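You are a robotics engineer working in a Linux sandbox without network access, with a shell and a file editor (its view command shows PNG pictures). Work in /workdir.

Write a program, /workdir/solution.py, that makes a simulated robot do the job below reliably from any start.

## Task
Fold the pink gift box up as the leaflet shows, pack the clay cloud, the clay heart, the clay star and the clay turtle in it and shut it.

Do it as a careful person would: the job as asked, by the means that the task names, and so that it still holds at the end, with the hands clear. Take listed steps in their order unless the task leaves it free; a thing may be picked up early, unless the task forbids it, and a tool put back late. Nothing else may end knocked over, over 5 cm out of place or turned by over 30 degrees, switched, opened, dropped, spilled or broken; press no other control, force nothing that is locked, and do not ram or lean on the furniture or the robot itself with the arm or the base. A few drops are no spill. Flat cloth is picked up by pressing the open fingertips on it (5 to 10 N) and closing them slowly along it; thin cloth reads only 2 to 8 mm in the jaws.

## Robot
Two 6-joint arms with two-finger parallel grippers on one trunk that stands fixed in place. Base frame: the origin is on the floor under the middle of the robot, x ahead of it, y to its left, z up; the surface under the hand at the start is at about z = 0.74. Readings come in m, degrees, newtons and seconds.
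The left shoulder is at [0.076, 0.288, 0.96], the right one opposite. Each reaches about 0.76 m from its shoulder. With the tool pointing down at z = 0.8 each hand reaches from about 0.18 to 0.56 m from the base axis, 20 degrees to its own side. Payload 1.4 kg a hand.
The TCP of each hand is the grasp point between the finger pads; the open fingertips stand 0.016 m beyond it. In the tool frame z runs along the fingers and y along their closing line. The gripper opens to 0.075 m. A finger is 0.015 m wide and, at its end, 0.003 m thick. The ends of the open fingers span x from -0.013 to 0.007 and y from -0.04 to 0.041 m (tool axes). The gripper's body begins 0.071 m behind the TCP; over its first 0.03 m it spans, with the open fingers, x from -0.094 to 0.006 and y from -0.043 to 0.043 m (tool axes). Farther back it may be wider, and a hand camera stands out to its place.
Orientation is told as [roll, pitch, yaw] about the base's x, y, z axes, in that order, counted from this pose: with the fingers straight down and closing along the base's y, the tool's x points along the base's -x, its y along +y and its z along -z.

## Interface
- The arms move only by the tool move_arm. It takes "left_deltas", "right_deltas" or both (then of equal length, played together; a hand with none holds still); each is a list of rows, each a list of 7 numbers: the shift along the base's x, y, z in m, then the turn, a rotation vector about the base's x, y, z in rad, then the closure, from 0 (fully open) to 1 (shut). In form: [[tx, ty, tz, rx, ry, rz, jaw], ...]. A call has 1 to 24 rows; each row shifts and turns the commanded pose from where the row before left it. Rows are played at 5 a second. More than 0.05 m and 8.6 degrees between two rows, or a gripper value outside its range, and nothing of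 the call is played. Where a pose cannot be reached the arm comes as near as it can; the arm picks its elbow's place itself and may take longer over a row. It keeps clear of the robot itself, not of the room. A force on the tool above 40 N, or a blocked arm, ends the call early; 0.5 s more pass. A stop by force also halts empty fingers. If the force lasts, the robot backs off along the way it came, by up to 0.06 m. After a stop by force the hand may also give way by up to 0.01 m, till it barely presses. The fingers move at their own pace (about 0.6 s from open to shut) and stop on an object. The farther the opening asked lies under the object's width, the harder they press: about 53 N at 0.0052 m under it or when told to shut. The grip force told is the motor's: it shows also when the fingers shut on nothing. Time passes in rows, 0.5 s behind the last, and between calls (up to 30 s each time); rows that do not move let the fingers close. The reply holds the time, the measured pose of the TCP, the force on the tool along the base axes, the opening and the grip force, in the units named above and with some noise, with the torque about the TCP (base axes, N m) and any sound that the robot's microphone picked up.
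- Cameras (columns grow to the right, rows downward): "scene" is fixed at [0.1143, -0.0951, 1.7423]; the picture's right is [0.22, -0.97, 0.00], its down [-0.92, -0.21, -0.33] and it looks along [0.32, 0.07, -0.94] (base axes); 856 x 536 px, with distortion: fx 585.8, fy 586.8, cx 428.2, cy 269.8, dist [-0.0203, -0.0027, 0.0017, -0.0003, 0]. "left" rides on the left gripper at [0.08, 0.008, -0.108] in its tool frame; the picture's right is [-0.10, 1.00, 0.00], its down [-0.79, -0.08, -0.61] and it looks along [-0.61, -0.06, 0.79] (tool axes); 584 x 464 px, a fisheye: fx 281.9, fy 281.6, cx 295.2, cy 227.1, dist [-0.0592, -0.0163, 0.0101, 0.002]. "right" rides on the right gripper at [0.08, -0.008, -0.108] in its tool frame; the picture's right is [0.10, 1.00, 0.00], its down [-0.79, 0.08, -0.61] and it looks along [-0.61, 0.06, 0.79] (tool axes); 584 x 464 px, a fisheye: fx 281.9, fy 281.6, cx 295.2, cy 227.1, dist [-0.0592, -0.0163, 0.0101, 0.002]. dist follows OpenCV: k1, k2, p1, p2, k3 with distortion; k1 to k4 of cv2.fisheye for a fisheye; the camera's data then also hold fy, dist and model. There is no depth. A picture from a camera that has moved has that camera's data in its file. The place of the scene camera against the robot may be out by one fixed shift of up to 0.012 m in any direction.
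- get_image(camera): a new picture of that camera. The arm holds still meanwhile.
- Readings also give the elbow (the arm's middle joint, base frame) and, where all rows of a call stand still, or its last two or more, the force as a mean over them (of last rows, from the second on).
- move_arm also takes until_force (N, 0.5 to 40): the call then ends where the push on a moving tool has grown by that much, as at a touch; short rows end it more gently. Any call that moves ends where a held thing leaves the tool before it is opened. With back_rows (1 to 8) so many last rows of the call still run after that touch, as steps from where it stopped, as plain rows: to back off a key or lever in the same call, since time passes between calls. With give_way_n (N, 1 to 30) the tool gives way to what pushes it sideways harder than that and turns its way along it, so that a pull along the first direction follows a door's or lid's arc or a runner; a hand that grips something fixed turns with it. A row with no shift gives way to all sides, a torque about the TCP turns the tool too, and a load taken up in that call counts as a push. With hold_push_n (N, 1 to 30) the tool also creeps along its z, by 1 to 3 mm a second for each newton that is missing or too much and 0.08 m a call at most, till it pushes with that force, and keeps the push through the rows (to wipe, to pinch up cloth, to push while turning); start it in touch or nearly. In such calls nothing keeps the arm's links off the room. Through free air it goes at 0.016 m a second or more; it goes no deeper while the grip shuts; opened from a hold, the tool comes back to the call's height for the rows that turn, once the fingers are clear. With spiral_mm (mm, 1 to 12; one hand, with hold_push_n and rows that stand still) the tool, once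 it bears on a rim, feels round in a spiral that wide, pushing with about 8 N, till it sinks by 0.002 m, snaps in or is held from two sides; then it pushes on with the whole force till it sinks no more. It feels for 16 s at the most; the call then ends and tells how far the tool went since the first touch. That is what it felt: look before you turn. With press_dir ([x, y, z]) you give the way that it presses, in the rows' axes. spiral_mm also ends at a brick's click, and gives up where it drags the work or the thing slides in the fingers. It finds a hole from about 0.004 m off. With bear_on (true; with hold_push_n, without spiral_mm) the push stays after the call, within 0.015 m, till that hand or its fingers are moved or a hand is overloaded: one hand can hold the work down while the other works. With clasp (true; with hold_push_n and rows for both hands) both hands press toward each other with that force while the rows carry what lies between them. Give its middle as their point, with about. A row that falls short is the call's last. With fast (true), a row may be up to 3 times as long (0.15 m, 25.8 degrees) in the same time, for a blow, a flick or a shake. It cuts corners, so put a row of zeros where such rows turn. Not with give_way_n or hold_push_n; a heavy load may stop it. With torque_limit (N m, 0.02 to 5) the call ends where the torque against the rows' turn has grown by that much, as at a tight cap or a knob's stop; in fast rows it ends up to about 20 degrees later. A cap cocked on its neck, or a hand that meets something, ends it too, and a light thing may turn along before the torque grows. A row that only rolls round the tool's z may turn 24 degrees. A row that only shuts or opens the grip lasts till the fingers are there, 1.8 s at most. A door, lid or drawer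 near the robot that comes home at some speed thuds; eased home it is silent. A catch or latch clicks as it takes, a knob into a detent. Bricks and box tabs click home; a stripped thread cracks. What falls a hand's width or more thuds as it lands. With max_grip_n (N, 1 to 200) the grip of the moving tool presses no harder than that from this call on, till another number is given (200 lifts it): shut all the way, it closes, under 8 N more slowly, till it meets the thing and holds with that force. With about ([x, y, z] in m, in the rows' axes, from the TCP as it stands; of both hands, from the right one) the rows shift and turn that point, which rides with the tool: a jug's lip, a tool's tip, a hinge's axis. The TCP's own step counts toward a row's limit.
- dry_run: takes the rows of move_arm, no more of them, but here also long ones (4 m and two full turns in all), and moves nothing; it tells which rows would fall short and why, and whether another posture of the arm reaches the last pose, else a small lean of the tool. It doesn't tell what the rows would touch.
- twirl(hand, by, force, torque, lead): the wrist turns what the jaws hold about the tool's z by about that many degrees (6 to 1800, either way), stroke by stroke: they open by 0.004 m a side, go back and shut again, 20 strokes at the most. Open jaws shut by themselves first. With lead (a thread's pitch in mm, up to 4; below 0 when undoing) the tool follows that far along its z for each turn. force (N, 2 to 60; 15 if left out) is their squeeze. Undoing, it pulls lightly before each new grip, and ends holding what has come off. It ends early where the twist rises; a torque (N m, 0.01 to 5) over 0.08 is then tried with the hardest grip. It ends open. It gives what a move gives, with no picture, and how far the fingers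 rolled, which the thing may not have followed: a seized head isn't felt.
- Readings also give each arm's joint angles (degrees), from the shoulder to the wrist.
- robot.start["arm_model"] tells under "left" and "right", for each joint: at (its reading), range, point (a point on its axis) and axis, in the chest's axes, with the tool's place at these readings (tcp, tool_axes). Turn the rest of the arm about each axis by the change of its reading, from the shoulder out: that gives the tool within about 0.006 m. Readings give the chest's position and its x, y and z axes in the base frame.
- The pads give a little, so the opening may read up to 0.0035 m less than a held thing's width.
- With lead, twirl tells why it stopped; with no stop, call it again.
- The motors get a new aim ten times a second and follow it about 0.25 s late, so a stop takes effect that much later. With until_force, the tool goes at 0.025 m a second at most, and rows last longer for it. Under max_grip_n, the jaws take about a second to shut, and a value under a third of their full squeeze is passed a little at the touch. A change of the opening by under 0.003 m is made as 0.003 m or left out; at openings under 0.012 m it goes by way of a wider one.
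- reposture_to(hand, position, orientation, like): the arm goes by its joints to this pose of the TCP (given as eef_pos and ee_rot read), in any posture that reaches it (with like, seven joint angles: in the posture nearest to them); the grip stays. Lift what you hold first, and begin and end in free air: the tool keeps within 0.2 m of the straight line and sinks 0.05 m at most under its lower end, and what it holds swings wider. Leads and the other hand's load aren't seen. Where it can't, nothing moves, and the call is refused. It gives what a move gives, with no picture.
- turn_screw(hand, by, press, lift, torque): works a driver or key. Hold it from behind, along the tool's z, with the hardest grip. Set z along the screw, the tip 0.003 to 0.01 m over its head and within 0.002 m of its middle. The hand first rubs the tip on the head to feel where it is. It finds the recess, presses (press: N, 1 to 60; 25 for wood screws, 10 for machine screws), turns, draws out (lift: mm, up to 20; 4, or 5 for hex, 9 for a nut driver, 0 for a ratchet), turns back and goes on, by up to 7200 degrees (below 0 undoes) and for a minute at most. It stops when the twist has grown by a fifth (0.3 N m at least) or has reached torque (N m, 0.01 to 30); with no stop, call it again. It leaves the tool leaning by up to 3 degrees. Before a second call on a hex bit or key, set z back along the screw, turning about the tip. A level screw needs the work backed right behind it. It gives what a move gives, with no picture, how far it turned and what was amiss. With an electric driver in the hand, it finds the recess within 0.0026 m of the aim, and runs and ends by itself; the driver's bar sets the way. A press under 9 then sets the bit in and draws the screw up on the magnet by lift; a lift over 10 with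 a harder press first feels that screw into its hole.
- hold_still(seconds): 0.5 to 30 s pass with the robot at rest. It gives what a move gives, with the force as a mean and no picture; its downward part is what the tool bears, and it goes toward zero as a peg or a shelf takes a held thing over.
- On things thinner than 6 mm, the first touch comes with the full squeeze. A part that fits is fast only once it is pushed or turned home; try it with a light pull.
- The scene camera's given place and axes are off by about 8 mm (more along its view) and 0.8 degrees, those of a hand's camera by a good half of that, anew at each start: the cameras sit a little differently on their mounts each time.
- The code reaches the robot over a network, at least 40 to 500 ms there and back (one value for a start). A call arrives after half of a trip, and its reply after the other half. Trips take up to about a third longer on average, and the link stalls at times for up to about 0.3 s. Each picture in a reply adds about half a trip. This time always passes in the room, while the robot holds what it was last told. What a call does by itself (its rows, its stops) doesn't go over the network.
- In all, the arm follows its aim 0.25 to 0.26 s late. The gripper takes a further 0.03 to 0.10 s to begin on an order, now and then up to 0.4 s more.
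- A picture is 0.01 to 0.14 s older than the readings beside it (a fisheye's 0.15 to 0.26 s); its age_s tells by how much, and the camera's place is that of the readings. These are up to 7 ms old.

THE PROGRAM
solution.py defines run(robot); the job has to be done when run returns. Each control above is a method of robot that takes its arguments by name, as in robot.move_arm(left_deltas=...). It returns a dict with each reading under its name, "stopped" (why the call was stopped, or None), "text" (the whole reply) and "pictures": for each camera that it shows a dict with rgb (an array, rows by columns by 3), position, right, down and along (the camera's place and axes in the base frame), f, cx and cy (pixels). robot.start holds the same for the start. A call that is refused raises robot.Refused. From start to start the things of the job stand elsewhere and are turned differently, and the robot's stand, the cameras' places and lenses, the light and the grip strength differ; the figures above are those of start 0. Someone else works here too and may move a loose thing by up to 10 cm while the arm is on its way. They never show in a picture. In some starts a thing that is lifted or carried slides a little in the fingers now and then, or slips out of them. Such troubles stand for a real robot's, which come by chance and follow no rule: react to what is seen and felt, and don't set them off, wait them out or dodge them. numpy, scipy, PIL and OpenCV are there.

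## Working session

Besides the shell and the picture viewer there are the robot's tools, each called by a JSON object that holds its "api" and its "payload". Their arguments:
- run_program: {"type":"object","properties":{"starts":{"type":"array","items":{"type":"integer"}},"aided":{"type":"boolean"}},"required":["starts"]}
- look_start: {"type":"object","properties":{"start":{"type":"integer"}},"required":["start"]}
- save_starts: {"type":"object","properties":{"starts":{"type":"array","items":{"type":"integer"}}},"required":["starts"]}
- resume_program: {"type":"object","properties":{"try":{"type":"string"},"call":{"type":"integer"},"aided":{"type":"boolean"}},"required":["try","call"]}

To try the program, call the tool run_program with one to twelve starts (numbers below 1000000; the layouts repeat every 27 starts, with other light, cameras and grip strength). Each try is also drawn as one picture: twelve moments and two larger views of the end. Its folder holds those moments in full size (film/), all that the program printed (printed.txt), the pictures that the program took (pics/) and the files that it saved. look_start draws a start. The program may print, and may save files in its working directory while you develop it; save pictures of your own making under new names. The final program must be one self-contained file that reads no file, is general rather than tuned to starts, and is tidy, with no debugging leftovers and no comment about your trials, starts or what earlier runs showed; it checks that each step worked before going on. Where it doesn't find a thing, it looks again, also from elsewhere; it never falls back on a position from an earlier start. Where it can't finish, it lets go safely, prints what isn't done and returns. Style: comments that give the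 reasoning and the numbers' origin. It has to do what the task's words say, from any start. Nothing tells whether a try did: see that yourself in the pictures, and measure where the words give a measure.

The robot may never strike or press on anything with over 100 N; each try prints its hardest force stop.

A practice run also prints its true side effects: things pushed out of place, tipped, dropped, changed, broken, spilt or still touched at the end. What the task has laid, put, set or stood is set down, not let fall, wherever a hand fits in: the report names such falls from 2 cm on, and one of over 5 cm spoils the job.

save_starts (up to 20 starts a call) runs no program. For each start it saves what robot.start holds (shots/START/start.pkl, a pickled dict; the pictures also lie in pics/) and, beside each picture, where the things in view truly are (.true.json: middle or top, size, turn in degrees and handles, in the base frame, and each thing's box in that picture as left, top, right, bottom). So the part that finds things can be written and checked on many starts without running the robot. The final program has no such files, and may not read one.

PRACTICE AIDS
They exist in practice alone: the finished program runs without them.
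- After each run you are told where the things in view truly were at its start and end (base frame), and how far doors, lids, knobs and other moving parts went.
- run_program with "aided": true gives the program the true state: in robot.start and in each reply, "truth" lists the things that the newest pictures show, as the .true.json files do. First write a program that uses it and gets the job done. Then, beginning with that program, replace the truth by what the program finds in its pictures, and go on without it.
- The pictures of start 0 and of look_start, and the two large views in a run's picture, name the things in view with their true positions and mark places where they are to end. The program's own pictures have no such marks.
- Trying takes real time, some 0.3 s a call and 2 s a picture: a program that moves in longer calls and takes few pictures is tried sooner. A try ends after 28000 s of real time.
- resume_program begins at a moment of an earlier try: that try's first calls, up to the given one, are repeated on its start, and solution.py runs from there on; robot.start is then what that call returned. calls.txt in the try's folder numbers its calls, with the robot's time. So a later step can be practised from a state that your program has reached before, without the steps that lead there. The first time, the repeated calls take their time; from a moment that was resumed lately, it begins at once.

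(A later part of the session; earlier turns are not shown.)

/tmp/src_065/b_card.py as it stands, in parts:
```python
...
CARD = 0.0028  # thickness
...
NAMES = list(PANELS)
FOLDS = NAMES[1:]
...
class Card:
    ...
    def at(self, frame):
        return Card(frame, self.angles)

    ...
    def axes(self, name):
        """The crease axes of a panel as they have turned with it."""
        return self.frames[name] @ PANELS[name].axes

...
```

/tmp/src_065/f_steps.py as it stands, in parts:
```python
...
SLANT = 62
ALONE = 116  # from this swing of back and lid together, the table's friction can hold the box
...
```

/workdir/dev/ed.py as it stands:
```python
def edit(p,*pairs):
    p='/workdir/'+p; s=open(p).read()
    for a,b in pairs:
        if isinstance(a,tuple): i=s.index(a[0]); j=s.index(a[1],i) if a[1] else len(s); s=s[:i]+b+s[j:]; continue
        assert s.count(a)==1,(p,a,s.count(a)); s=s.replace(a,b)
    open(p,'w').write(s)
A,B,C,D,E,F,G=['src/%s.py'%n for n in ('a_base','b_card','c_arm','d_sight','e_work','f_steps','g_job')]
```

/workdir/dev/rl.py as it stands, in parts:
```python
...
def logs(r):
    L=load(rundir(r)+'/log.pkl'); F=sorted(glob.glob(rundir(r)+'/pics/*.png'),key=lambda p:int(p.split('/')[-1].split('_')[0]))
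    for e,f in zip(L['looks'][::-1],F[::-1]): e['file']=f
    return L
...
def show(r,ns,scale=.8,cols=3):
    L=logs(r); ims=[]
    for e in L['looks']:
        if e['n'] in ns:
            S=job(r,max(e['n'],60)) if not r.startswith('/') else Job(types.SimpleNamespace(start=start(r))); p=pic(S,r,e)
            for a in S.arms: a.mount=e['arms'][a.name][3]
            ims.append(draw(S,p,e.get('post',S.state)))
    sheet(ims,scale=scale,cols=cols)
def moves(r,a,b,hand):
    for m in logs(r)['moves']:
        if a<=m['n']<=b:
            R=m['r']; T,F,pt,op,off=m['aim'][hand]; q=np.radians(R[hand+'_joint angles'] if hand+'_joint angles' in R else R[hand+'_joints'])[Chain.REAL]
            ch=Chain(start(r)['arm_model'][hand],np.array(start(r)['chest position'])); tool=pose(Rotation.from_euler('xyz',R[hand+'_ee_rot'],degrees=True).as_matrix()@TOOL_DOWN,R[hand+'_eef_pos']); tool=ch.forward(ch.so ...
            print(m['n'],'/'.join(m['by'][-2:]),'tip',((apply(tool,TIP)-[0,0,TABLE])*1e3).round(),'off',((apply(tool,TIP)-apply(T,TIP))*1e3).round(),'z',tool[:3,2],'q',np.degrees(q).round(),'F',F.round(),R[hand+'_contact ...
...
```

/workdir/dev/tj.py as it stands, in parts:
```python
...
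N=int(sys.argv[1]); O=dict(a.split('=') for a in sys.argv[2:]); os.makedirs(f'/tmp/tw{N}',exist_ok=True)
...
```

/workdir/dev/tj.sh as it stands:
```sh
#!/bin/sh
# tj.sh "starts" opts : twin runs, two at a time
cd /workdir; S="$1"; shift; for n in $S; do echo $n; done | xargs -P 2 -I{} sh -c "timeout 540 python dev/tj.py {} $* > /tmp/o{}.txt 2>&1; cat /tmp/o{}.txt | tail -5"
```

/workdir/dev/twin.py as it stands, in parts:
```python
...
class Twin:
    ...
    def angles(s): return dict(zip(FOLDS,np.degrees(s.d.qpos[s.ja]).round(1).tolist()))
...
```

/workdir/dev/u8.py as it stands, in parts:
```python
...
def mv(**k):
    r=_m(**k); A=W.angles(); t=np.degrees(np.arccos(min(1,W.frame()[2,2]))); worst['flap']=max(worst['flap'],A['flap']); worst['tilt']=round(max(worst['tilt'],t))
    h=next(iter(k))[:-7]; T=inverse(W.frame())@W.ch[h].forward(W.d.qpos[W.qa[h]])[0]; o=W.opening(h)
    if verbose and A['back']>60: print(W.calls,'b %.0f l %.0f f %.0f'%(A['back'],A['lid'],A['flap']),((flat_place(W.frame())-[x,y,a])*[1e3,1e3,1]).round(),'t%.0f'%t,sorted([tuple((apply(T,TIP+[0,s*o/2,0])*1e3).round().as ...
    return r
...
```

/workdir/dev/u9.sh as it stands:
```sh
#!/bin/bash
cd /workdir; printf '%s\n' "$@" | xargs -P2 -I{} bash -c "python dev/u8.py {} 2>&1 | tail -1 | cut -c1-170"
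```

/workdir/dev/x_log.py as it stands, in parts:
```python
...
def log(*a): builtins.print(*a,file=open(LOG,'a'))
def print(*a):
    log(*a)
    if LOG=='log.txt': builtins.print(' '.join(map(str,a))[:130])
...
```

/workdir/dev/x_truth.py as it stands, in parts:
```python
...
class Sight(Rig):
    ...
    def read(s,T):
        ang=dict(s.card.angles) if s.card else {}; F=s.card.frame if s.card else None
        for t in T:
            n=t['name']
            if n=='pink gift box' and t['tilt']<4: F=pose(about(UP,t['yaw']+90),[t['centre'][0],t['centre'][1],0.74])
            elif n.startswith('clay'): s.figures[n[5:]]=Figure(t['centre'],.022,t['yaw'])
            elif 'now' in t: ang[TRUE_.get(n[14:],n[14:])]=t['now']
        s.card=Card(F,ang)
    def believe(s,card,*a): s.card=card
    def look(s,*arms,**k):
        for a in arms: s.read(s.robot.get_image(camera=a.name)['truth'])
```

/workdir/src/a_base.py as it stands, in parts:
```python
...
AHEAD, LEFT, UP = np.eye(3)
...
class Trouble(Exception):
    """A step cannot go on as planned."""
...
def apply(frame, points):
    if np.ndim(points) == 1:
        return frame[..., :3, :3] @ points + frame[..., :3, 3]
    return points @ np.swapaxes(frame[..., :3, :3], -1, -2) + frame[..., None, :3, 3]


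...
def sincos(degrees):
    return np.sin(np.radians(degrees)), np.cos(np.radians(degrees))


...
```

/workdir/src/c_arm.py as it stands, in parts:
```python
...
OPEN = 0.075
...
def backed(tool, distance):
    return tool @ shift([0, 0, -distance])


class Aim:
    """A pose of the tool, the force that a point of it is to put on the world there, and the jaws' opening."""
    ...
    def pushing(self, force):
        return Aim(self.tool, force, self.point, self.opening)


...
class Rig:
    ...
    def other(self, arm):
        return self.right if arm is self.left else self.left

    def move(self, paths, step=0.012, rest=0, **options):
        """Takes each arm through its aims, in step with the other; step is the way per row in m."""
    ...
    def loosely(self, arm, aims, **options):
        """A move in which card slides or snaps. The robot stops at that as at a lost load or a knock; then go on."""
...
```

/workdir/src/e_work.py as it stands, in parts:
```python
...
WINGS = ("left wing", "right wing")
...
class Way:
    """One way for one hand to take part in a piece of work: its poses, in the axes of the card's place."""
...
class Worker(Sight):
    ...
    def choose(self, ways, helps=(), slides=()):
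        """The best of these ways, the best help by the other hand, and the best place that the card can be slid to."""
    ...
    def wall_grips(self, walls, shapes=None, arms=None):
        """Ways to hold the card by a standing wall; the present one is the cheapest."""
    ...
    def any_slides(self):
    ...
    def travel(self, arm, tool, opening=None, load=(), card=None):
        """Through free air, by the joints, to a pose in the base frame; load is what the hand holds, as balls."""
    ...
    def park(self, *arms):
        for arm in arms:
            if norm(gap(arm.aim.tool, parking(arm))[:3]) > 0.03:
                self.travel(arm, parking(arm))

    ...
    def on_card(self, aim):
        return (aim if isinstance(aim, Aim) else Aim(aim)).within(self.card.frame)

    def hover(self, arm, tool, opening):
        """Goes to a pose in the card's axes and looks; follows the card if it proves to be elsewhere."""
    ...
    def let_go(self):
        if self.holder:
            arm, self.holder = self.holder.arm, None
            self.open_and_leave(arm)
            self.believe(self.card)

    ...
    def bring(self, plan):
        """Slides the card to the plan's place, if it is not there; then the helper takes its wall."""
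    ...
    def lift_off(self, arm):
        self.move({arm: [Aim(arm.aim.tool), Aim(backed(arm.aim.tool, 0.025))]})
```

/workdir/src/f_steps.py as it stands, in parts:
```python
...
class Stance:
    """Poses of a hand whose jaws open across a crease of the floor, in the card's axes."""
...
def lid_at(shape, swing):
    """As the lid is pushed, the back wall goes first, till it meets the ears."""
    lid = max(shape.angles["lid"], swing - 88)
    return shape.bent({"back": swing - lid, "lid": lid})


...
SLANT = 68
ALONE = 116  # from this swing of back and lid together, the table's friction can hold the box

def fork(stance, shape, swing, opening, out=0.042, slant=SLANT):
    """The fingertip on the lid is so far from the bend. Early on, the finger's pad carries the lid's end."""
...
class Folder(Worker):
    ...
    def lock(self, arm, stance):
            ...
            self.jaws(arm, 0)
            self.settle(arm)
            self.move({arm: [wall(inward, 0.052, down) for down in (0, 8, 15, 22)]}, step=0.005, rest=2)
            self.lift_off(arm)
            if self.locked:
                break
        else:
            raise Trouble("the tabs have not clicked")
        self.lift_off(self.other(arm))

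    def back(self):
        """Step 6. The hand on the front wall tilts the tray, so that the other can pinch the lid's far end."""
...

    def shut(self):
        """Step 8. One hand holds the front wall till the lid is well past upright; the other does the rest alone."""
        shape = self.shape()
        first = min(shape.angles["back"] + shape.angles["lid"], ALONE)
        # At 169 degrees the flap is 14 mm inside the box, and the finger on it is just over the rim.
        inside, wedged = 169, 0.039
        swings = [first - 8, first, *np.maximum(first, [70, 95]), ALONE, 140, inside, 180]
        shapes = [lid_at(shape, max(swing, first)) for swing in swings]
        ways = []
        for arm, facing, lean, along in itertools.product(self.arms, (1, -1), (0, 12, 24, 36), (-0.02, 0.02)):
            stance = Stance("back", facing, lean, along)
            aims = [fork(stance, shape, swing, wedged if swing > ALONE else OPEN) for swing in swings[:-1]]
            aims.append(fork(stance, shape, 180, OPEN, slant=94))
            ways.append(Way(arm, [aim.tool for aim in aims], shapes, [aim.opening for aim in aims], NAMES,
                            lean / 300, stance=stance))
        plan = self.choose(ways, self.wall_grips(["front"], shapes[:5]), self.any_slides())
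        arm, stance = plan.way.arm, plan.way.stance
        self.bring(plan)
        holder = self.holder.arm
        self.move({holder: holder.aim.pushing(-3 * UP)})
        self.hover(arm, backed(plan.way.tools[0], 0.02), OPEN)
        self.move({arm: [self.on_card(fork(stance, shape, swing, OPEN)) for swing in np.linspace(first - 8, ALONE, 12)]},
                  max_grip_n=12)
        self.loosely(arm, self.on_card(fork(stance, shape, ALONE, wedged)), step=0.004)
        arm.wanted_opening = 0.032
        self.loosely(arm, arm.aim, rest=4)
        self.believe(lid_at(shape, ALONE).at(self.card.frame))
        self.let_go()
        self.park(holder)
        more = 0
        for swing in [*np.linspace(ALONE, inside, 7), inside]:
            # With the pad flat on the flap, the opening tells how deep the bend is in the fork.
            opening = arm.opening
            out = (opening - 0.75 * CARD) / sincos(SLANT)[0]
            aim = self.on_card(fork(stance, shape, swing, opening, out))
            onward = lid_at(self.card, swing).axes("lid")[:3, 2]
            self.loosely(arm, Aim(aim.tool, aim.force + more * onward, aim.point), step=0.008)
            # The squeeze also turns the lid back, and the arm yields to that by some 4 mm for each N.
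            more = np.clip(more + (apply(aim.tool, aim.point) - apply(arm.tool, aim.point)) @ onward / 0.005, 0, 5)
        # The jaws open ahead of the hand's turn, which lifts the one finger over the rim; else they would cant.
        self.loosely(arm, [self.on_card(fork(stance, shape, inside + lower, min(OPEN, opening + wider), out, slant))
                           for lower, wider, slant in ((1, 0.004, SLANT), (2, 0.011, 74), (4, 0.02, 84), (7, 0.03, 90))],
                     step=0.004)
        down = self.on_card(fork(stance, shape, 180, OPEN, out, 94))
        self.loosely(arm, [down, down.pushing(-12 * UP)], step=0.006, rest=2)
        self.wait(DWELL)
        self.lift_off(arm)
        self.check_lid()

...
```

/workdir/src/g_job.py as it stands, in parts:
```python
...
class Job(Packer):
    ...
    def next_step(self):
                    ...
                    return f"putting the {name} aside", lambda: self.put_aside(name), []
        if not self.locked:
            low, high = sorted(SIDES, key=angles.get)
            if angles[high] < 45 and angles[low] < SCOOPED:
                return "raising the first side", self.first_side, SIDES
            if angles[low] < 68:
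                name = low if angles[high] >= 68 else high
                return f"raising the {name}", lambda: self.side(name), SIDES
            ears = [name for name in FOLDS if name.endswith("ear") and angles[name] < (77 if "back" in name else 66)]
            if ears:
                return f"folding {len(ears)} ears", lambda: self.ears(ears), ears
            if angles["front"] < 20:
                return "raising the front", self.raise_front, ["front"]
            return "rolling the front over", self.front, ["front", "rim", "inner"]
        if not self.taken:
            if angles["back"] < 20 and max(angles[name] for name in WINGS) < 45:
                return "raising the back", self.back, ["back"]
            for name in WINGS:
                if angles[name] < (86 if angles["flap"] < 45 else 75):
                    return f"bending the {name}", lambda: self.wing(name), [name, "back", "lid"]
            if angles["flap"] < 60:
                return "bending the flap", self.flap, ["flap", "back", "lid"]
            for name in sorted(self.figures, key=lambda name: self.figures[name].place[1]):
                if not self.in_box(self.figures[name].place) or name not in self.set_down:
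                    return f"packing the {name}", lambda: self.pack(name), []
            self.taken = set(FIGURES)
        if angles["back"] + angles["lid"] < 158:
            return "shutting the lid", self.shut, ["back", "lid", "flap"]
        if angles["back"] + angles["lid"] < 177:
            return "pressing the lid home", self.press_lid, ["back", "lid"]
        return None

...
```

```bash
cd /workdir; python - <<'E' 2>&1 | cut -c1-230
exec(open('dev/rl.py').read())
moves('065_start10',712,724,'left'); print(); moves('065_start10',709,722,'right')
show('065_start10',[709,716,740,752],scale=.75,cols=2)
E
```

```text
712 g/clamp tip [249. 318. 213.] off [-0. -1.  3.] z [ 0.08  0.01 -1.  ] q [ -5. -13. 118.  68.  91.   7.] F [0. 0. 0.] [1.5, -0.4, 0.8] op 45.3 g 0.0
713 _run_code/shut tip [249. 318. 213.] off [-0. -1.  3.] z [ 0.08  0.01 -1.  ] q [ -5. -13. 118.  68.  91.   7.] F [0. 0. 0.] [2.3, -0.6, 1.1] op 45.3 g 0.1
714 hover/travel tip [476. 186. 122.] off [ 1. -1.  2.] z [ 0.23 -0.63 -0.74] q [ 1. 32. 94. 34. 52. -0.] F [0. 0. 0.] [0.9, 1.0, 1.1] op 75.0 g 0.1
715 g/wait tip [476. 186. 122.] off [ 1. -1.  2.] z [ 0.23 -0.63 -0.74] q [ 1. 32. 94. 34. 52. -0.] F [0. 0. 0.] [-0.2, 0.4, 1.3] op 75.0 g 0.1
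717 _run_code/shut tip [454. 100. 166.] off [ 32. 110. -11.] z [ 0.21 -0.63 -0.74] q [13. 26. 95. 33. 55. 14.] F [-1. -2. -1.] [-0.9, 0.7, -2.5] op 75.0 g 0.1
718 _run_code/shut tip [425.   6. 176.] off [ 4. 16. -1.] z [ 0.25 -0.58 -0.77] q [29. 23. 96. 27. 67. 28.] F [-1. -2. -1.] [-0.3, 5.2, 5.1] op 75.2 g 0.4
719 shut/loosely tip [432.  24. 162.] off [ 6. 20. -4.] z [ 0.26 -0.57 -0.78] q [27. 24. 98. 25. 67. 25.] F [-0. -0. -5.] [-1.1, 4.3, 6.0] op 66.0 g 7.0
720 shut/loosely tip [434.  33. 154.] off [  9.  29. -13.] z [ 0.27 -0.53 -0.8 ] q [26. 24. 98. 26. 69. 24.] F [-0. -0. -5.] [-0.4, 5.7, 7.2] op 54.5 g 7.0
721 let_go/open_and_leave tip [429.  31. 147.] off [  3.  26. -20.] z [ 0.24 -0.54 -0.81] q [26. 25. 99. 26. 68. 26.] F [-0. -0. -5.] [3.1, 1.6, 3.3] op 45.3 g 2.6
722 open_and_leave/jaws tip [424.  25. 144.] off [ -1.  21. -22.] z [ 0.22 -0.56 -0.8 ] q [27. 25. 99. 25. 66. 26.] F [-0. -0. -5.] [-0.6, 3.5, 4.0] op 35.2 g 9.1
723 let_go/open_and_leave tip [424.  26. 144.] off [ -2.  22. -22.] z [ 0.22 -0.55 -0.8 ] q [27. 25. 99. 25. 67. 26.] F [-0. -0. -5.] [0.9, 2.0, 0.8] op 32.4 g 3.5
724 park/travel tip [422.  24. 145.] off [ -3.  20. -21.] z [ 0.21 -0.56 -0.8 ] q [27. 25. 99. 26. 66. 27.] F [-0. -0. -5.] [0.8, 1.0, -0.3] op 32.2 g 1.4

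710 bring/take tip [387. -93.  28.] off [1. 1. 1.] z [-0.16  0.16 -0.97] q [21. 49. 84. 53. 76. 40.] F [0. 0. 0.] [2.2, -0.1, 0.0] op 36.1 g 0.0
712 g/clamp tip [385. -92.  27.] off [-0.  1. -0.] z [-0.17  0.17 -0.97] q [21. 49. 85. 52. 76. 40.] F [0. 0. 0.] [0.3, 0.1, 1.8] op 8.7 g 50.7
713 _run_code/shut tip [386. -93.  26.] off [ 0.  0. -1.] z [-0.17  0.16 -0.97] q [21. 49. 85. 52. 76. 40.] F [ 0.  0. -3.] [-3.1, -0.8, 4.4] op 8.7 g 51.0
714 hover/travel tip [386. -93.  27.] off [ 0.  1. -1.] z [-0.17  0.16 -0.97] q [21. 49. 85. 52. 76. 40.] F [ 0.  0. -3.] [-1.4, -0.2, 4.3] op 8.7 g 51.3
715 g/wait tip [386. -93.  27.] off [ 0.  1. -1.] z [-0.17  0.16 -0.97] q [21. 49. 85. 52. 76. 40.] F [ 0.  0. -3.] [-0.4, -0.6, 5.3] op 8.7 g 51.4
717 _run_code/shut tip [385. -93.  27.] off [ 0.  0. -1.] z [-0.17  0.16 -0.97] q [21. 49. 85. 52. 76. 40.] F [ 0.  0. -3.] [-1.1, 0.5, 4.5] op 8.7 g 50.7
718 _run_code/shut tip [ 382. -101.   27.] off [-3. -8. -0.] z [-0.18  0.12 -0.98] q [21. 49. 85. 54. 78. 41.] F [ 0.  0. -3.] [2.3, -0.4, 5.2] op 9.0 g 50.7
719 shut/loosely tip [ 381. -102.   27.] off [-4. -9. -1.] z [-0.18  0.11 -0.98] q [21. 49. 85. 54. 78. 41.] F [ 0.  0. -3.] [2.2, -0.6, 8.7] op 9.2 g 50.6
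720 shut/loosely tip [ 381. -104.   27.] off [ -4. -11.  -1.] z [-0.18  0.11 -0.98] q [21. 49. 85. 54. 79. 41.] F [ 0.  0. -3.] [1.1, -0.8, 6.5] op 9.2 g 51.4
721 let_go/open_and_leave tip [ 380. -108.   27.] off [ -5. -14.  -0.] z [-0.19  0.1  -0.98] q [21. 49. 85. 55. 79. 39.] F [0. 0. 0.] [-1.4, -2.0, -0.9] op 9.0 g 50.9
722 open_and_leave/jaws tip [ 382. -103.   27.] off [ -3. -10.   0.] z [-0.18  0.12 -0.98] q [21. 49. 85. 54. 78. 39.] F [0. 0. 0.] [2.0, -1.2, -0.6] op 30.1 g 1.2
```

View /workdir/pics/a.jpg

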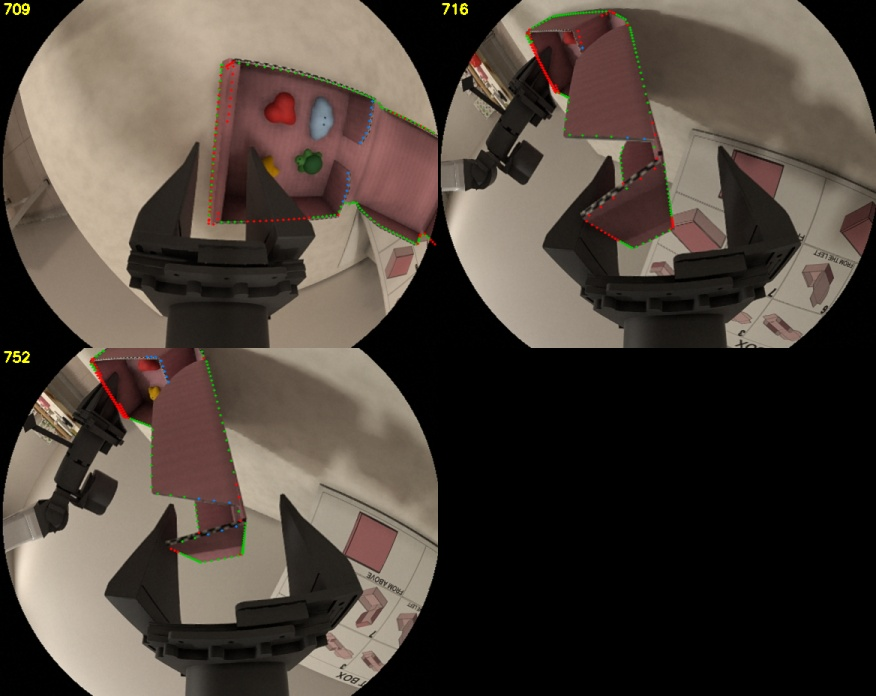

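```bash
cd /workdir; python - <<'E'
exec(open('dev/ed.py').read())
edit(F,(("    def shut(self):","        # The jaws open ahead of the hand's turn"),
'''    def shut(self):
        """Step 8. One hand holds the front wall till the lid is well past upright; the other does the rest alone."""
        shape = self.shape()
        first = min(shape.angles["back"] + shape.angles["lid"], INSIDE - 9)
        closing, wedged = max(first, ALONE), 0.041
        swings = [first - 8, first, *np.maximum(first, [70, 95, ALONE, 140]), INSIDE, 180]
        shapes = [lid_at(shape, max(swing, first)) for swing in swings]
        ways = []
        for arm, facing, lean, along in itertools.product(self.arms, (1, -1), (0, 12, 24, 36), (-0.02, 0.02)):
            stance = Stance("back", facing, lean, along)
            aims = [fork(stance, shape, swing, wedged if swing > closing else OPEN) for swing in swings[:-1]]
            aims.append(fork(stance, shape, 180, OPEN, slant=94))
            ways.append(Way(arm, [aim.tool for aim in aims], shapes, [aim.opening for aim in aims], NAMES,
                            lean / 300, stance=stance))
        plan = self.choose(ways, self.wall_grips(["front"], shapes[:5]) if first < ALONE else (), self.any_slides())
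        arm, stance = plan.way.arm, plan.way.stance

        def lead(swing, opening, out=0.042, more=0.0):
            """Pushes the lid to this swing, with some more force; gives how far the fingertip lags."""
            aim, onward = self.on_card(fork(stance, shape, swing, opening, out)), lid_at(self.card, swing).axes("lid")[:3, 2]
            self.loosely(arm, Aim(aim.tool, aim.force + more * onward, aim.point), step=0.008)
            return (apply(aim.tool, aim.point) - apply(arm.tool, aim.point)) @ onward

        self.bring(plan)
        if plan.helper:
            self.move({self.holder.arm: self.holder.arm.aim.pushing(-3 * UP)})
        else:
            self.let_go()
            self.park(self.other(arm))
        self.hover(arm, backed(plan.way.tools[0], 0.02), OPEN)
        self.move({arm: [self.on_card(fork(stance, shape, swing, OPEN)) for swing in np.linspace(first - 8, closing, 12)]},
                  max_grip_n=12)
        # On a lid that lags, the fork would bend the flap so far that it could never hold the lid.
        if lead(closing, OPEN) > 0.009:
            raise Trouble("the lid does not come along")
        self.loosely(arm, self.on_card(fork(stance, shape, closing, wedged)), step=0.004)
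        arm.wanted_opening = 0.034
        self.loosely(arm, arm.aim, rest=4)
        self.believe(lid_at(shape, closing).at(self.card.frame))
        self.let_go()
        self.park(self.other(arm))
        more = 0
        for swing in [*np.linspace(closing, INSIDE, 7), INSIDE]:
            # With the pad flat on the flap, the opening tells how deep the bend is in the fork.
            opening = arm.opening
            out = (opening - 0.75 * CARD) / sincos(SLANT)[0]
            # The squeeze also turns the lid back, and the arm yields to that by some 4 mm for each N.
            more = np.clip(more + lead(swing, opening, out, more) / 0.005, 0, 5)
'''),
("fork(stance, shape, inside + lower,","fork(stance, shape, INSIDE + lower,"),
("ALONE = 116 ","INSIDE = 169  # at this swing the flap is 14 mm inside the box, and the finger on it is just over the rim\nALONE = 116 "))
edit(G,("angles[\"lid\"] < 158:","angles[\"lid\"] < INSIDE - 3:"))
E
dev/u9.sh "0.43 -0.02 72" "0.43 -0.02 72 dz=5 dx=8" "0.43 -0.02 72 dz=-6 dx=6" "0.43 -0.02 72 back=49 lid=52" "0.43 -0.02 72 back=70 lid=60" "0.43 -0.02 72 back=86 lid=72" "0.4 -0.05 -20 back=86 lid=74" "0.43 -0.02 72 back=26 lid=21"; dev/tj.sh 19 stop=ears
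```

```text
0.43 -0.02 72 dz=5 dx=8 -> 87.7 88.5 90.3 {'flap': 121.6, 'tilt': 1} [-1. -2. -0.] 
0.43 -0.02 72 -> 87.7 88.8 90.1 {'flap': 117.4, 'tilt': 1} [-1. -6.  1.] 
0.43 -0.02 72 back=49 lid=52 -> 39.3 70.6 78.0 {'flap': 138.3, 'tilt': 0} [-33. -99.  -6.] {'left body|flap': (26, 5.2)}
0.43 -0.02 72 dz=-6 dx=6 -> 87.7 89.0 90.0 {'flap': 118.6, 'tilt': 1} [ 1. -4.  0.] 
0.43 -0.02 72 back=70 lid=60 -> 56.0 61.8 95.4 {'flap': 126.0, 'tilt': 1} [-23. -83.  -0.] {'left body|flap': (17, 3.3)}
0.43 -0.02 72 back=86 lid=72 -> 90.8 77.3 74.8 {'flap': 76.0, 'tilt': 0} [ 3. 11. -0.] 
0.4 -0.05 -20 back=86 lid=74 -> 90.5 78.0 74.8 {'flap': 75.6, 'tilt': 0} [ 9. -4.  0.] 
0.43 -0.02 72 back=26 lid=21 -> 54.0 61.2 94.0 {'flap': 133.7, 'tilt': 1} [-10. -91.  -2.] {'left body|flap': (29, 5.7)}
```

```bash
cd /workdir; sed -i "s/if verbose and A\['back'\]>60/if verbose and (A['back']>60 or verbose>1)/" dev/u8.py; python dev/u8.py 0.43 -0.02 72 back=26 lid=21 v=2 2>&1 | cut -c1-200 | tail -25; cat /tmp/o19.txt | tail -5; tail -5 /tmp/tw19/log.txt
```

```text
6 b 24 l 20 f 75 [-0. -2.  1.] t0 [(-83, 26), (-73, 26)] op 10 {'rfinger1|inner': 50.1, 'front|rfinger-1': 50.3}
7 b 25 l 20 f 75 [-0. 18. 10.] t0 [(-83, 26), (-73, 26)] op 10 {'rfinger1|inner': 51.4, 'front|rfinger-1': 51.1}
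8 b 25 l 20 f 75 [-0. 18. 11.] t0 [(-83, 26), (-73, 26)] op 10 {'rfinger1|inner': 50.3, 'front|rfinger-1': 49.8}
9 b 25 l 20 f 75 [-0. 17. 10.] t0 [(189, 142), (245, 92)] op 75 {'rfinger1|inner': 50.1, 'front|rfinger-1': 50.0}
11 b 42 l 32 f 75 [ 0. 16. 10.] t1 [(99, 196), (154, 145)] op 75 {'lid|lfinger1': 1.8, 'rfinger1|inner': 49.8, 'front|rfinger-1': 50.2}
12 b 72 l 49 f 75 [ 1. 14. 10.] t0 [(-16, 206), (39, 156)] op 75 {'lid|lfinger1': 1.9, 'rfinger1|inner': 49.8, 'front|rfinger-1': 50.2}
13 b 72 l 49 f 75 [ 1. 12. 10.] t0 [(-16, 207), (39, 157)] op 75 {'lid|lfinger1': 1.9, 'rfinger1|inner': 49.6, 'front|rfinger-1': 50.5}
14 b 64 l 57 f 91 [ 1. 12. 10.] t0 [(16, 176), (48, 149)] op 42 {'lid|lfinger1': 6.0, 'lfinger-1|flap': 5.5, 'rfinger1|inner': 49.6, 'front|rfinger-1': 50.6}
15 b 64 l 57 f 106 [ 1. 12. 10.] t0 [(19, 174), (48, 150)] op 38 {'lid|lfinger1': 12.0, 'lfinger-1|flap': 14.0, 'rfinger1|inner': 49.6, 'front|rfinger-1': 50.5, 'lwing|lback ear': 0.6, 'rwing|rback ea
16 b 64 l 57 f 106 [ 1. 12. 10.] t0 [(-83, 26), (-73, 26)] op 10 {'lid|lfinger1': 12.1, 'lfinger-1|flap': 12.8, 'rfinger1|inner': 48.8, 'front|rfinger-1': 49.6, 'lwing|lback ear': 0.7, 'rwing|rback ea
17 b 64 l 57 f 106 [ 1. 12.  9.] t0 [(-90, 28), (-60, 28)] op 30 {'lid|lfinger1': 12.9, 'lfinger-1|flap': 12.8, 'lwing|lback ear': 0.9, 'rwing|rback ear': 0.9}
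18 b 64 l 57 f 106 [ 1. 12.  9.] t0 [(-87, 61), (-57, 61)] op 30 {'lid|lfinger1': 12.9, 'lfinger-1|flap': 12.8, 'lwing|lback ear': 1.2, 'rwing|rback ear': 1.2}
19 b 64 l 57 f 106 [ 1. 12.  9.] t0 [(-350, 210), (-320, 210)] op 30 {'lid|lfinger1': 11.9, 'lfinger-1|flap': 14.1, 'lwing|lback ear': 1.7, 'rwing|rback ear': 1.7}
20 b 64 l 57 f 106 [ 1. 12.  9.] t0 [(20, 174), (47, 151)] op 36 {'lid|lfinger1': 11.9, 'lfinger-1|flap': 12.9, 'lwing|lback ear': 0.7, 'rwing|rback ear': 0.7}
21 b 65 l 58 f 84 [1. 3. 9.] t0 [(9, 173), (37, 155)] op 34 {'lid|lfinger1': 3.4, 'lfinger-1|flap': 2.7, 'lwing|lback ear': 10.4, 'rwing|rback ear': 10.3}
22 b 66 l 59 f 86 [  3. -12.   8.] t0 [(3, 171), (34, 156)] op 34 {'lid|lfinger1': 5.6, 'lfinger-1|flap': 2.5, 'rim|lside': 1.0, 'rim|rside': 1.0, 'lside|inner': 0.7, 'rside|inner': 0.7, 'lwing|lback 
23 b 66 l 59 f 95 [  5. -26.   7.] t0 [(-1, 165), (32, 155)] op 34 {'lid|lfinger1': 9.0, 'lfinger-1|flap': 3.9, 'rim|lside': 1.9, 'rim|rside': 1.9, 'lside|inner': 1.4, 'rside|inner': 1.4, 'lwing|lback
24 b 67 l 59 f 104 [  6. -29.   7.] t0 [(-4, 158), (30, 153)] op 35 {'lid|lfinger1': 13.7, 'lfinger-1|flap': 4.6, 'rim|lside': 2.9, 'rim|rside': 2.9, 'lside|inner': 1.8, 'rside|inner': 1.8, 'lwing|lba
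25 b 67 l 59 f 114 [  7. -30.   7.] t0 [(-5, 150), (30, 152)] op 35 {'lid|lfinger1': 16.2, 'lfinger-1|flap': 5.0, 'rim|lside': 3.3, 'rim|rside': 3.3, 'lside|inner': 2.0, 'rside|inner': 2.0, 'lwing|lba
26 b 66 l 59 f 134 [  7. -31.   7.] t0 [(4, 135), (38, 145)] op 35 {'lid|lfinger1': 17.5, 'lfinger-1|flap': 5.2, 'rim|lside': 2.9, 'rim|rside': 2.9, 'lside|inner': 1.8, 'rside|inner': 1.8, 'lwing|lbac
27 b 66 l 59 f 134 [  7. -31.   7.] t0 [(4, 135), (38, 145)] op 35 {'lid|lfinger1': 17.3, 'lfinger-1|flap': 5.0, 'rim|lside': 2.7, 'rim|rside': 2.8, 'lside|inner': 1.8, 'rside|inner': 1.8, 'lwing|lbac
28 b 62 l 60 f 96 [  8. -34.   7.] t0 [(-9, 121), (59, 128)] op 68 {'lid|lfinger1': 22.9, 'lfinger-1|flap': 8.8, 'lwing|lback ear': 9.0, 'rwing|rback ear': 9.0}
29 b 60 l 60 f 94 [  7. -45.   8.] t0 [(-5, 104), (71, 111)] op 76 {'lbody|flap': 7.6, 'lid|lfinger1': 22.3, 'lfinger-1|flap': 8.4, 'lwing|lback ear': 10.6, 'rwing|rback ear': 10.6}
31 b 54 l 61 f 94 [ -9. -73.   8.] t0 [(7, 111), (83, 111)] op 76 {'lid|lfinger1': 8.5, 'lfinger-1|flap': 3.3}
0.43 -0.02 72 back=26 lid=21 v=2 -> 54.0 61.2 94.0 {'flap': 133.7, 'tilt': 1} [-10. -91.  -2.] {'left body|flap': (29, 5.7)}
   plan  left [  0.38   0.08 -25.28] score -0.01 None 0.0s
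  state [  0.377   0.082 -25.276] ls=90 lfe=-10 lbe=-10 rs=79
STEP 356 t=650 folding 4 ears
DEV STOP before folding 4 ears
wall 145 peak 30 {'front': 1.0, 'rim': 0.8, 'inner': 0.7, 'back': 1.0, 'lid': -0.7, 'flap': -0.1, 'left side': 88.6, 'left front ear': 0.2, 'left back ear': -0.2, 'left wing': -0.0, 'right side': 79.7, 'right front ear': 0.1, 'right back ear': -0.0, 'right wing': -0.0} {'cloud': [-0.231, 0.256, 0.014], 'heart': [-0.126, 0.203, 0.009], 'star': [-0.095, 0.316, 0.008], 'turtle': [-0.161, 0.285, 0.011]}
```

```bash
cd /workdir; for d in runs/065_start* runs/064_start13; do echo "$d: $(awk '/STEP.*raising the back/{f=1} f&&/^  state/{b="";l=""; for(i=1;i<=NF;i++){if($i~/^back=/)b=substr($i,6); if($i~/^lid=/)l=substr($i,5)}; s=b"/"l} f&&/^STEP/{printf "%s %s | ", s, substr($4,1,4) substr($6,1,1)}' $d/log.txt)"; done | cut -c1-250; sed -n '/STEP.*raising the back/,/STEP.*packing/p' runs/065_start10/log.txt | cut -c1-170
```

```text
runs/065_start10:  raisb | 30/ bendl | 7/19 raisb | 33/18 bendl | 30/20 bendr | 29/18 bendf | 26/21 packh | 25/22 packt | 25/22 packc | 25/22 packs | 25/22 packs | 26/21 shutl | 40/8 shutl | 87/84 presl | 
runs/065_start12:  raisb | 37/ bendl | 32/ bendr | 33/-4 bendf | 29/ packs | 28/ packs | 30/ packs | 30/ packh | 31/ packt | 28/ packc | 27/ shutl | 24/ shutl | 89/90 None | 
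runs/065_start14: 
runs/065_start15: 
runs/065_start17:  raisb | 35/ bendl | 34/ bendr | 33/-4 bendf | 28/ packs | 28/ packt | 28/ packc | 28/ packh | 28/ shutl | 89/90 None | 
runs/065_start18:  raisb | 36/ bendl | 34/ bendr | 32/ bendf | 25/ packt | 28/ packh | 27/ packc | 27/ packs | 27/ shutl | 91/87 None | 
runs/065_start21:  raisb | 34/ bendl | 34/ bendr | 33/ bendf | 32/ packt | 30/ packt | 
runs/065_start24:  raisb | 36/ bendl | 35/ bendr | 34/ bendf | 32/ packc | 32/ packt | 31/ packh | 31/ packs | 31/ packs | 30/ packs | 30/ packs | 30/ packs | 
runs/065_start25:  raisb | 34/ bendl | 34/ bendr | 32/ bendf | 29/ packs | 28/ packt | 28/ packh | 29/ packc | 29/ shutl | 87/88 None | 
runs/065_start6:  raisb | 36/ bendl | 36/ bendr | 32/ bendf | 31/ packt | 30/ packt | 30/ packh | 30/ packc | 29/ packs | 29/ packs | 29/ packs | 29/ packs | 29/ packs | 
runs/065_start7: 
runs/065_start8:  raisb | 36/ bendl | 37/ bendr | 32/ bendf | 26/ packh | 30/ packs | 29/ packt | 29/ packc | 28/ packs | 29/ shutl | 95/83 None | 
runs/064_start13: 
STEP 393 t=793 raising the back
   plan flap left [ 0.45 -0.07 96.2 ] score 0.85 ('front', 0.15) 2.7s
   rebase 395 left [-2.  1. -7.] [ 0.1  1.2 -0.5]
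   look 398 r ok 138/19 [-3  4  0] lbe=79+14
   peek 400 clamp [-3  4  0] tilt 0 back=4 front=89 inner=91 lbe=79 lfe=90 ls=89 rbe=90 rfe=90 rs=90 rim=88
   look 405 l ok 103/0 [-4  7  1] lbe=79+13
   peek 409 clamp [-3 11  1] tilt 14 front=90 inner=92 lbe=79 lfe=90 ls=89 rfe=90 rs=90 rim=88
   peek 414 dwell [-2  6  2] tilt 2 flap=-6 front=90 inner=92 lbe=87 lfe=90 ls=89 lid=44 rfe=90 rs=90 rim=89
   look 420 l ok 85/12 x4 [-4  3 -4] lid=20-20 lbe=87+6
  state [ 0.451 -0.075 91.868] front=92 rim=90 inner=90 back=30 ls=87 lfe=90 lbe=92 rs=90 rfe=90 rbe=89
STEP 420 t=844 bending the left wing
   plan left wing right [   0.51   -0.07 -148.13] score 0.38 ('front', 0.15) 16.3s
   look 428 l ok 111/4 [-2  3 -1] back=21+8 lid=20-20
   peek 431 clamp [-2  3 -1] tilt 0 back=21 front=89 inner=92 lbe=87 lfe=90 ls=89 lid=20 rbe=90 rfe=90 rs=90 rim=88
   look 440 l ok 135/4 [-1  6  1] back=20+15 lid=20-20
   peek 442 clamp [-1  6  1] tilt 0 back=20 front=90 inner=92 lbe=87 lfe=90 ls=89 lid=20 rbe=90 rfe=90 rs=92 rim=88
   look 447 r fair 74/17 x7 [-8  2  0] tilt 2 rim=90-5 lid=18-19
   peek 450 clamp [-11  -2   1] tilt 0 front=90 inner=91 lbe=87 lfe=90 ls=89 lid=34 rbe=89 rfe=90 rs=92 rim=89
Trouble in bending the left wing: the right hand has no hold of the card
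   at 451 [('<lambda>', 2320), ('wing', 1947), ('crease', 1783), ('pinch_first', 1772), ('g', 2440), ('clamp', 1443), ('check_grip', 1448)]
   rebase 460 left [-2.  0. -7.] [ 0.1  0.9 -0.3]
   look 463 s ok 219/2 x15 [0 6 1] 
   look 471 rls ok 613/9 x15 [-1  5  1] 
  state [   0.522   -0.075 -148.003] front=90 rim=89 inner=90 back=7 lid=19 ls=90 lfe=90 lbe=85 rs=90 rfe=90 rbe=88
STEP 471 t=936 raising the back
   plan flap right [  0.48  -0.03 -68.  ] score 0.66 ('front', 0.15) 5.8s
   look 475 r ok 111/2 [-2  6  1] 
   peek 477 clamp [-2  6  1] tilt 0 back=7 front=89 inner=91 lbe=87 ls=89 rbe=89 rfe=90 rs=92 rim=88
   look 487 l ok 129/8 [-5  4  1] 
   peek 491 clamp [-5  4  1] tilt 0 back=7 front=89 inner=91 lbe=87 ls=89 lid=19 rbe=89 rfe=90 rs=92 rim=88
   look 497 r ok 64/2 [-5  1  1] 
   peek 499 clamp [-5  1  1] tilt 0 front=90 inner=92 ls=89 lid=18 rbe=89 rs=92 rim=88
   peek 504 dwell [-4  2  1] tilt 2 flap=-5 front=90 inner=92 ls=89 lid=48 rbe=89 rs=91 rim=89
   look 510 r ok 33/0 [-6  1  1] 
  state [  0.478  -0.034 -68.353] front=89 rim=89 inner=90 back=33 lid=18 ls=90 lfe=90 lbe=86 rs=90 rfe=90 rbe=88
STEP 510 t=1015 bending the left wing
   plan left wing right [   0.48   -0.03 -138.35] score 0.47 ('front', 0.15) 8.0s
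   look 518 l ok 148/1 [-4  5  0] 
   peek 520 clamp [-4  5  0] tilt 0 back=27 front=90 inner=91 lbe=88 ls=89 lid=21 rbe=89 rfe=90 rs=91 rim=88
   look 526 r ok 119/6 [-5  4  1] 
   peek 528 clamp [-5  4  1] tilt 0 front=90 inner=92 lbe=88 ls=89 lid=21 rfe=90 rs=91 rim=88
   peek 533 dwell [-4  4  1] tilt 0 flap=-8 front=90 inner=92 lfe=90 ls=89 lw=156 lid=20 rfe=90 rs=91 rim=88
   look 539 r ok 169/2 [-3  3  0] 
  state [   0.481   -0.034 -138.542] front=89 rim=89 inner=90 back=30 lid=20 ls=89 lfe=89 lbe=87 lw=96 rs=91 rfe=89 rbe=88
STEP 539 t=1073 bending the right wing
   plan right wing left [  0.5   -0.03 161.46] score 0.49 ('front', 0.15) 9.3s
   look 547 l ok 114/7 [-4  3  0] 
   peek 549 clamp [-4  3  0] tilt 0 back=28 front=90 inner=92 lbe=88 ls=89 rbe=89 rs=91 rim=88
   look 558 r ok 171/3 [-3  6  1] 
   peek 560 clamp [-3  6  1] tilt 0 back=28 front=89 inner=92 lbe=88 lfe=90 ls=89 lw=92 rbe=89 rs=91 rim=88
   look 565 l ok 125/6 x4 [-5  4  1] tilt 2 rim=90-5 rs=91-5
   peek 568 clamp [-5  4  1] tilt 2 front=90 inner=91 lbe=88 lfe=90 ls=89 lid=20 rs=91 rim=90
   peek 573 dwell [-6  5  1] tilt 2 flap=-14 front=90 inner=91 lfe=90 ls=89 lw=92 lid=21 rs=91 rw=155 rim=90
   look 579 l ok 152/4 [-3  3  1] tilt 2 rim=90-7 rs=91-5
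  state [  0.507  -0.037 161.615] front=89 rim=82 inner=90 back=29 lid=18 ls=90 lfe=89 lbe=89 lw=91 rs=86 rfe=84 rbe=86 rw=95
STEP 579 t=1148 bending the flap
   plan flap left [ 0.43 -0.02 71.61] score 0.63 ('front', 0.15) 12.9s
   look 588 r ok 124/5 [-5  3  1] rim=89-5 rs=91-5
   peek 591 clamp [-5  3  1] tilt 0 back=26 front=89 inner=91 lbe=88 lfe=90 ls=89 lw=92 rbe=89 rs=91 rim=89
   look 596 l ok 93/2 [-4  7  1] tilt 3 rim=90-7
   peek 598 clamp [-4  7  1] tilt 3 front=90 inner=90 lfe=90 ls=89 lw=92 lid=19 rs=91 rw=92 rim=90
   peek 603 dwell [-3  6  1] tilt 0 flap=124 front=90 inner=90 lfe=90 ls=89 lw=92 lid=24 rfe=90 rw=92 rim=90
   look 609 l ok 137/13 [-3  4  1] rim=90-7
  state [ 0.431 -0.021 71.806] front=87 rim=83 inner=90 back=26 lid=21 flap=75 ls=89 lfe=88 lbe=88 lw=93 rs=88 rfe=81 rbe=89 rw=89
  figs heart [454 309][-15   1] star [393 404][-9  1] turtle [264 350][-11   4] cloud [317 401][-9  0]
STEP 609 t=1206 packing the heart
```

```bash
cd /workdir; python - <<'E'
exec(open('dev/rl.py').read())
for r in sorted(glob.glob('runs/06[345]_start*')):
    r=r[5:]
    try: L=logs(r)
    except Exception: continue
    steps=[(int(l.split()[1]),l.split(None,3)[3].strip()) for l in open('runs/'+r+'/log.txt') if l.startswith('STEP')]
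    out=[]
    for k in('left back ear','right back ear'):
        h=[(e['n'],e['truth']['angles'][k]) for e in L['looks'] if k in e['truth']['angles']]
        top=max(h,key=lambda t:t[1]); nb=([n for n,s in steps if 'the back' in s]+[9999])[0]; nf=([n for n,s in steps if 'rolling' in s]+[9999])[0]
        if top[1]>60: out.append('%d: top %.0f then %s | before front %s before back %s'%(top[0],top[1],[a for n,a in h if n>top[0]][:1],[a for n,a in h if n<=nf][-1:],[a for n,a in h if n<=nb+8][-1:]))
    if out: print(r,*out,sep='  ')
E
```

```text
063_start0  362: top 152 then [90.2] | before front [90.0] before back [90.0]  245: top 152 then [90.2] | before front [89.9] before back [89.9]
063_start13  386: top 152 then [90.2] | before front [90.0] before back [89.9]  344: top 151 then [89.4] | before front [89.1] before back [89.1]
063_start16  334: top 152 then [90.5] | before front [90.3] before back [90.3]  221: top 152 then [90.4] | before front [90.2] before back [90.2]
063_start19  347: top 152 then [90.0] | before front [89.8] before back [89.7]  309: top 152 then [90.2] | before front [90.0] before back [89.9]
063_start20  363: top 151 then [89.7] | before front [89.5] before back [89.4]  325: top 152 then [90.0] | before front [89.8] before back [89.8]
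063_start5  284: top 153 then [90.4] | before front [90.2] before back [90.2]  326: top 152 then [89.8] | before front [89.6] before back [89.6]
064_start13  630: top 90 then [90.1] | before front [90.1] before back [90.1]  630: top 90 then [90.1] | before front [90.1] before back [90.1]
065_start10  309: top 151 then [89.2] | before front [89.0] before back [79.0]  215: top 152 then [89.8] | before front [89.6] before back [89.6]
065_start12  400: top 150 then [88.5] | before front [88.3] before back [88.3]  337: top 151 then [89.5] | before front [89.3] before back [89.3]
065_start14  287: top 154 then [91.0] | before front [90.6] before back [90.6]  381: top 151 then [89.6] | before front [89.3] before back [89.3]
065_start17  399: top 152 then [90.2] | before front [90.0] before back [90.0]  295: top 148 then [87.6] | before front [87.3] before back [87.3]
065_start18  353: top 151 then [89.4] | before front [89.2] before back [89.1]  258: top 150 then [88.6] | before front [88.4] before back [88.3]
065_start21  434: top 149 then [88.2] | before front [87.9] before back [87.9]  340: top 151 then [89.4] | before front [89.0] before back [89.0]
065_start24  305: top 152 then [90.4] | before front [90.1] before back [90.1]  367: top 151 then [89.4] | before front [89.2] before back [89.1]
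065_start25  382: top 151 then [89.8] | before front [89.6] before back [89.6]  342: top 152 then [90.0] | before front [89.8] before back [89.8]
065_start6  361: top 152 then [89.8] | before front [89.5] before back [89.5]  255: top 150 then [88.5] | before front [88.2] before back [88.2]
065_start7  240: top 149 then [88.3] | before front [88.1] before back [88.1]  292: top 150 then [88.8] | before front [88.6] before back [88.6]
065_start8  245: top 151 then [89.3] | before front [89.1] before back [89.1]  301: top 152 then [89.6] | before front [89.4] before back [89.4]
```

```bash
cd /workdir; python - <<'E'
exec(open('dev/ed.py').read())
edit(F,("""            opening = arm.opening
            out = (opening - 0.75""","""            opening = arm.opening
            if opening < arm.wanted_opening + 0.001:
                raise Trouble("the lid's end is not in the fork")
            out = (opening - 0.75"""),
("""        self.lift_off(self.other(arm))

    def back(self):""","""        # The hand that has pressed on the floor may have pushed a back ear outward.
        helper = self.other(arm)
        self.lift_off(helper)
        self.believe(self.card, 0.003, [name for name in FOLDS if name.endswith("back ear")])
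        self.park(arm)
        self.travel(helper, backed(helper.aim.tool, 0.06), OPEN)
        self.look(helper)

    def back(self):"""))
edit(G,(("            ears = [name for name in FOLDS","            for name in WINGS:"),
'''        flat_back = angles["back"] < 20 and max(angles[name] for name in WINGS) < 45
        ears = [name for name in FOLDS if name.endswith("ear") and angles[name] < (82 if "back" in name else 66)]
        if ears and flat_back:
            return f"folding {len(ears)} ears", lambda: self.ears(ears), ears
        if not self.locked:
            if angles["front"] < 20:
                return "raising the front", self.raise_front, ["front"]
            return "rolling the front over", self.front, ["front", "rim", "inner"]
        if not self.taken:
            if flat_back:
                return "raising the back", self.back, ["back"]
'''))
E
python dev/u8.py 0.43 -0.02 72 back=86 lid=72 v=2 2>&1 | cut -c1-200 | tail -25
```

```text
    plan  right [ 0.43 -0.02 72.  ] score 0.98 [0.98, 1.0] cost 0.00 None 0.1s
1 b 89 l 75 f 75 [0. 0. 0.] t0 [(235, 210), (301, 210)] op 75 {}
2 b 88 l 75 f 75 [0. 0. 0.] t0 [(-75, 132), (-1, 124)] op 75 {}
4 b 88 l 75 f 75 [0. 0. 0.] t0 [(-92, 89), (-17, 92)] op 75 {}
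5 b 88 l 75 f 75 [0. 0. 0.] t0 [(-92, 89), (-17, 92)] op 75 {}
6 b 86 l 76 f 76 [ 4. 13. -1.] t0 [(-69, 90), (-28, 92)] op 41 {}
7 b 87 l 76 f 76 [ 5. 17. -1.] t0 [(-69, 90), (-35, 92)] op 34 {}
TROUBLE the lid's end is not in the fork
0.43 -0.02 72 back=86 lid=72 v=2 -> 86.8 75.7 75.8 {'flap': 76.0, 'tilt': 0} [ 5. 17. -1.] 
```

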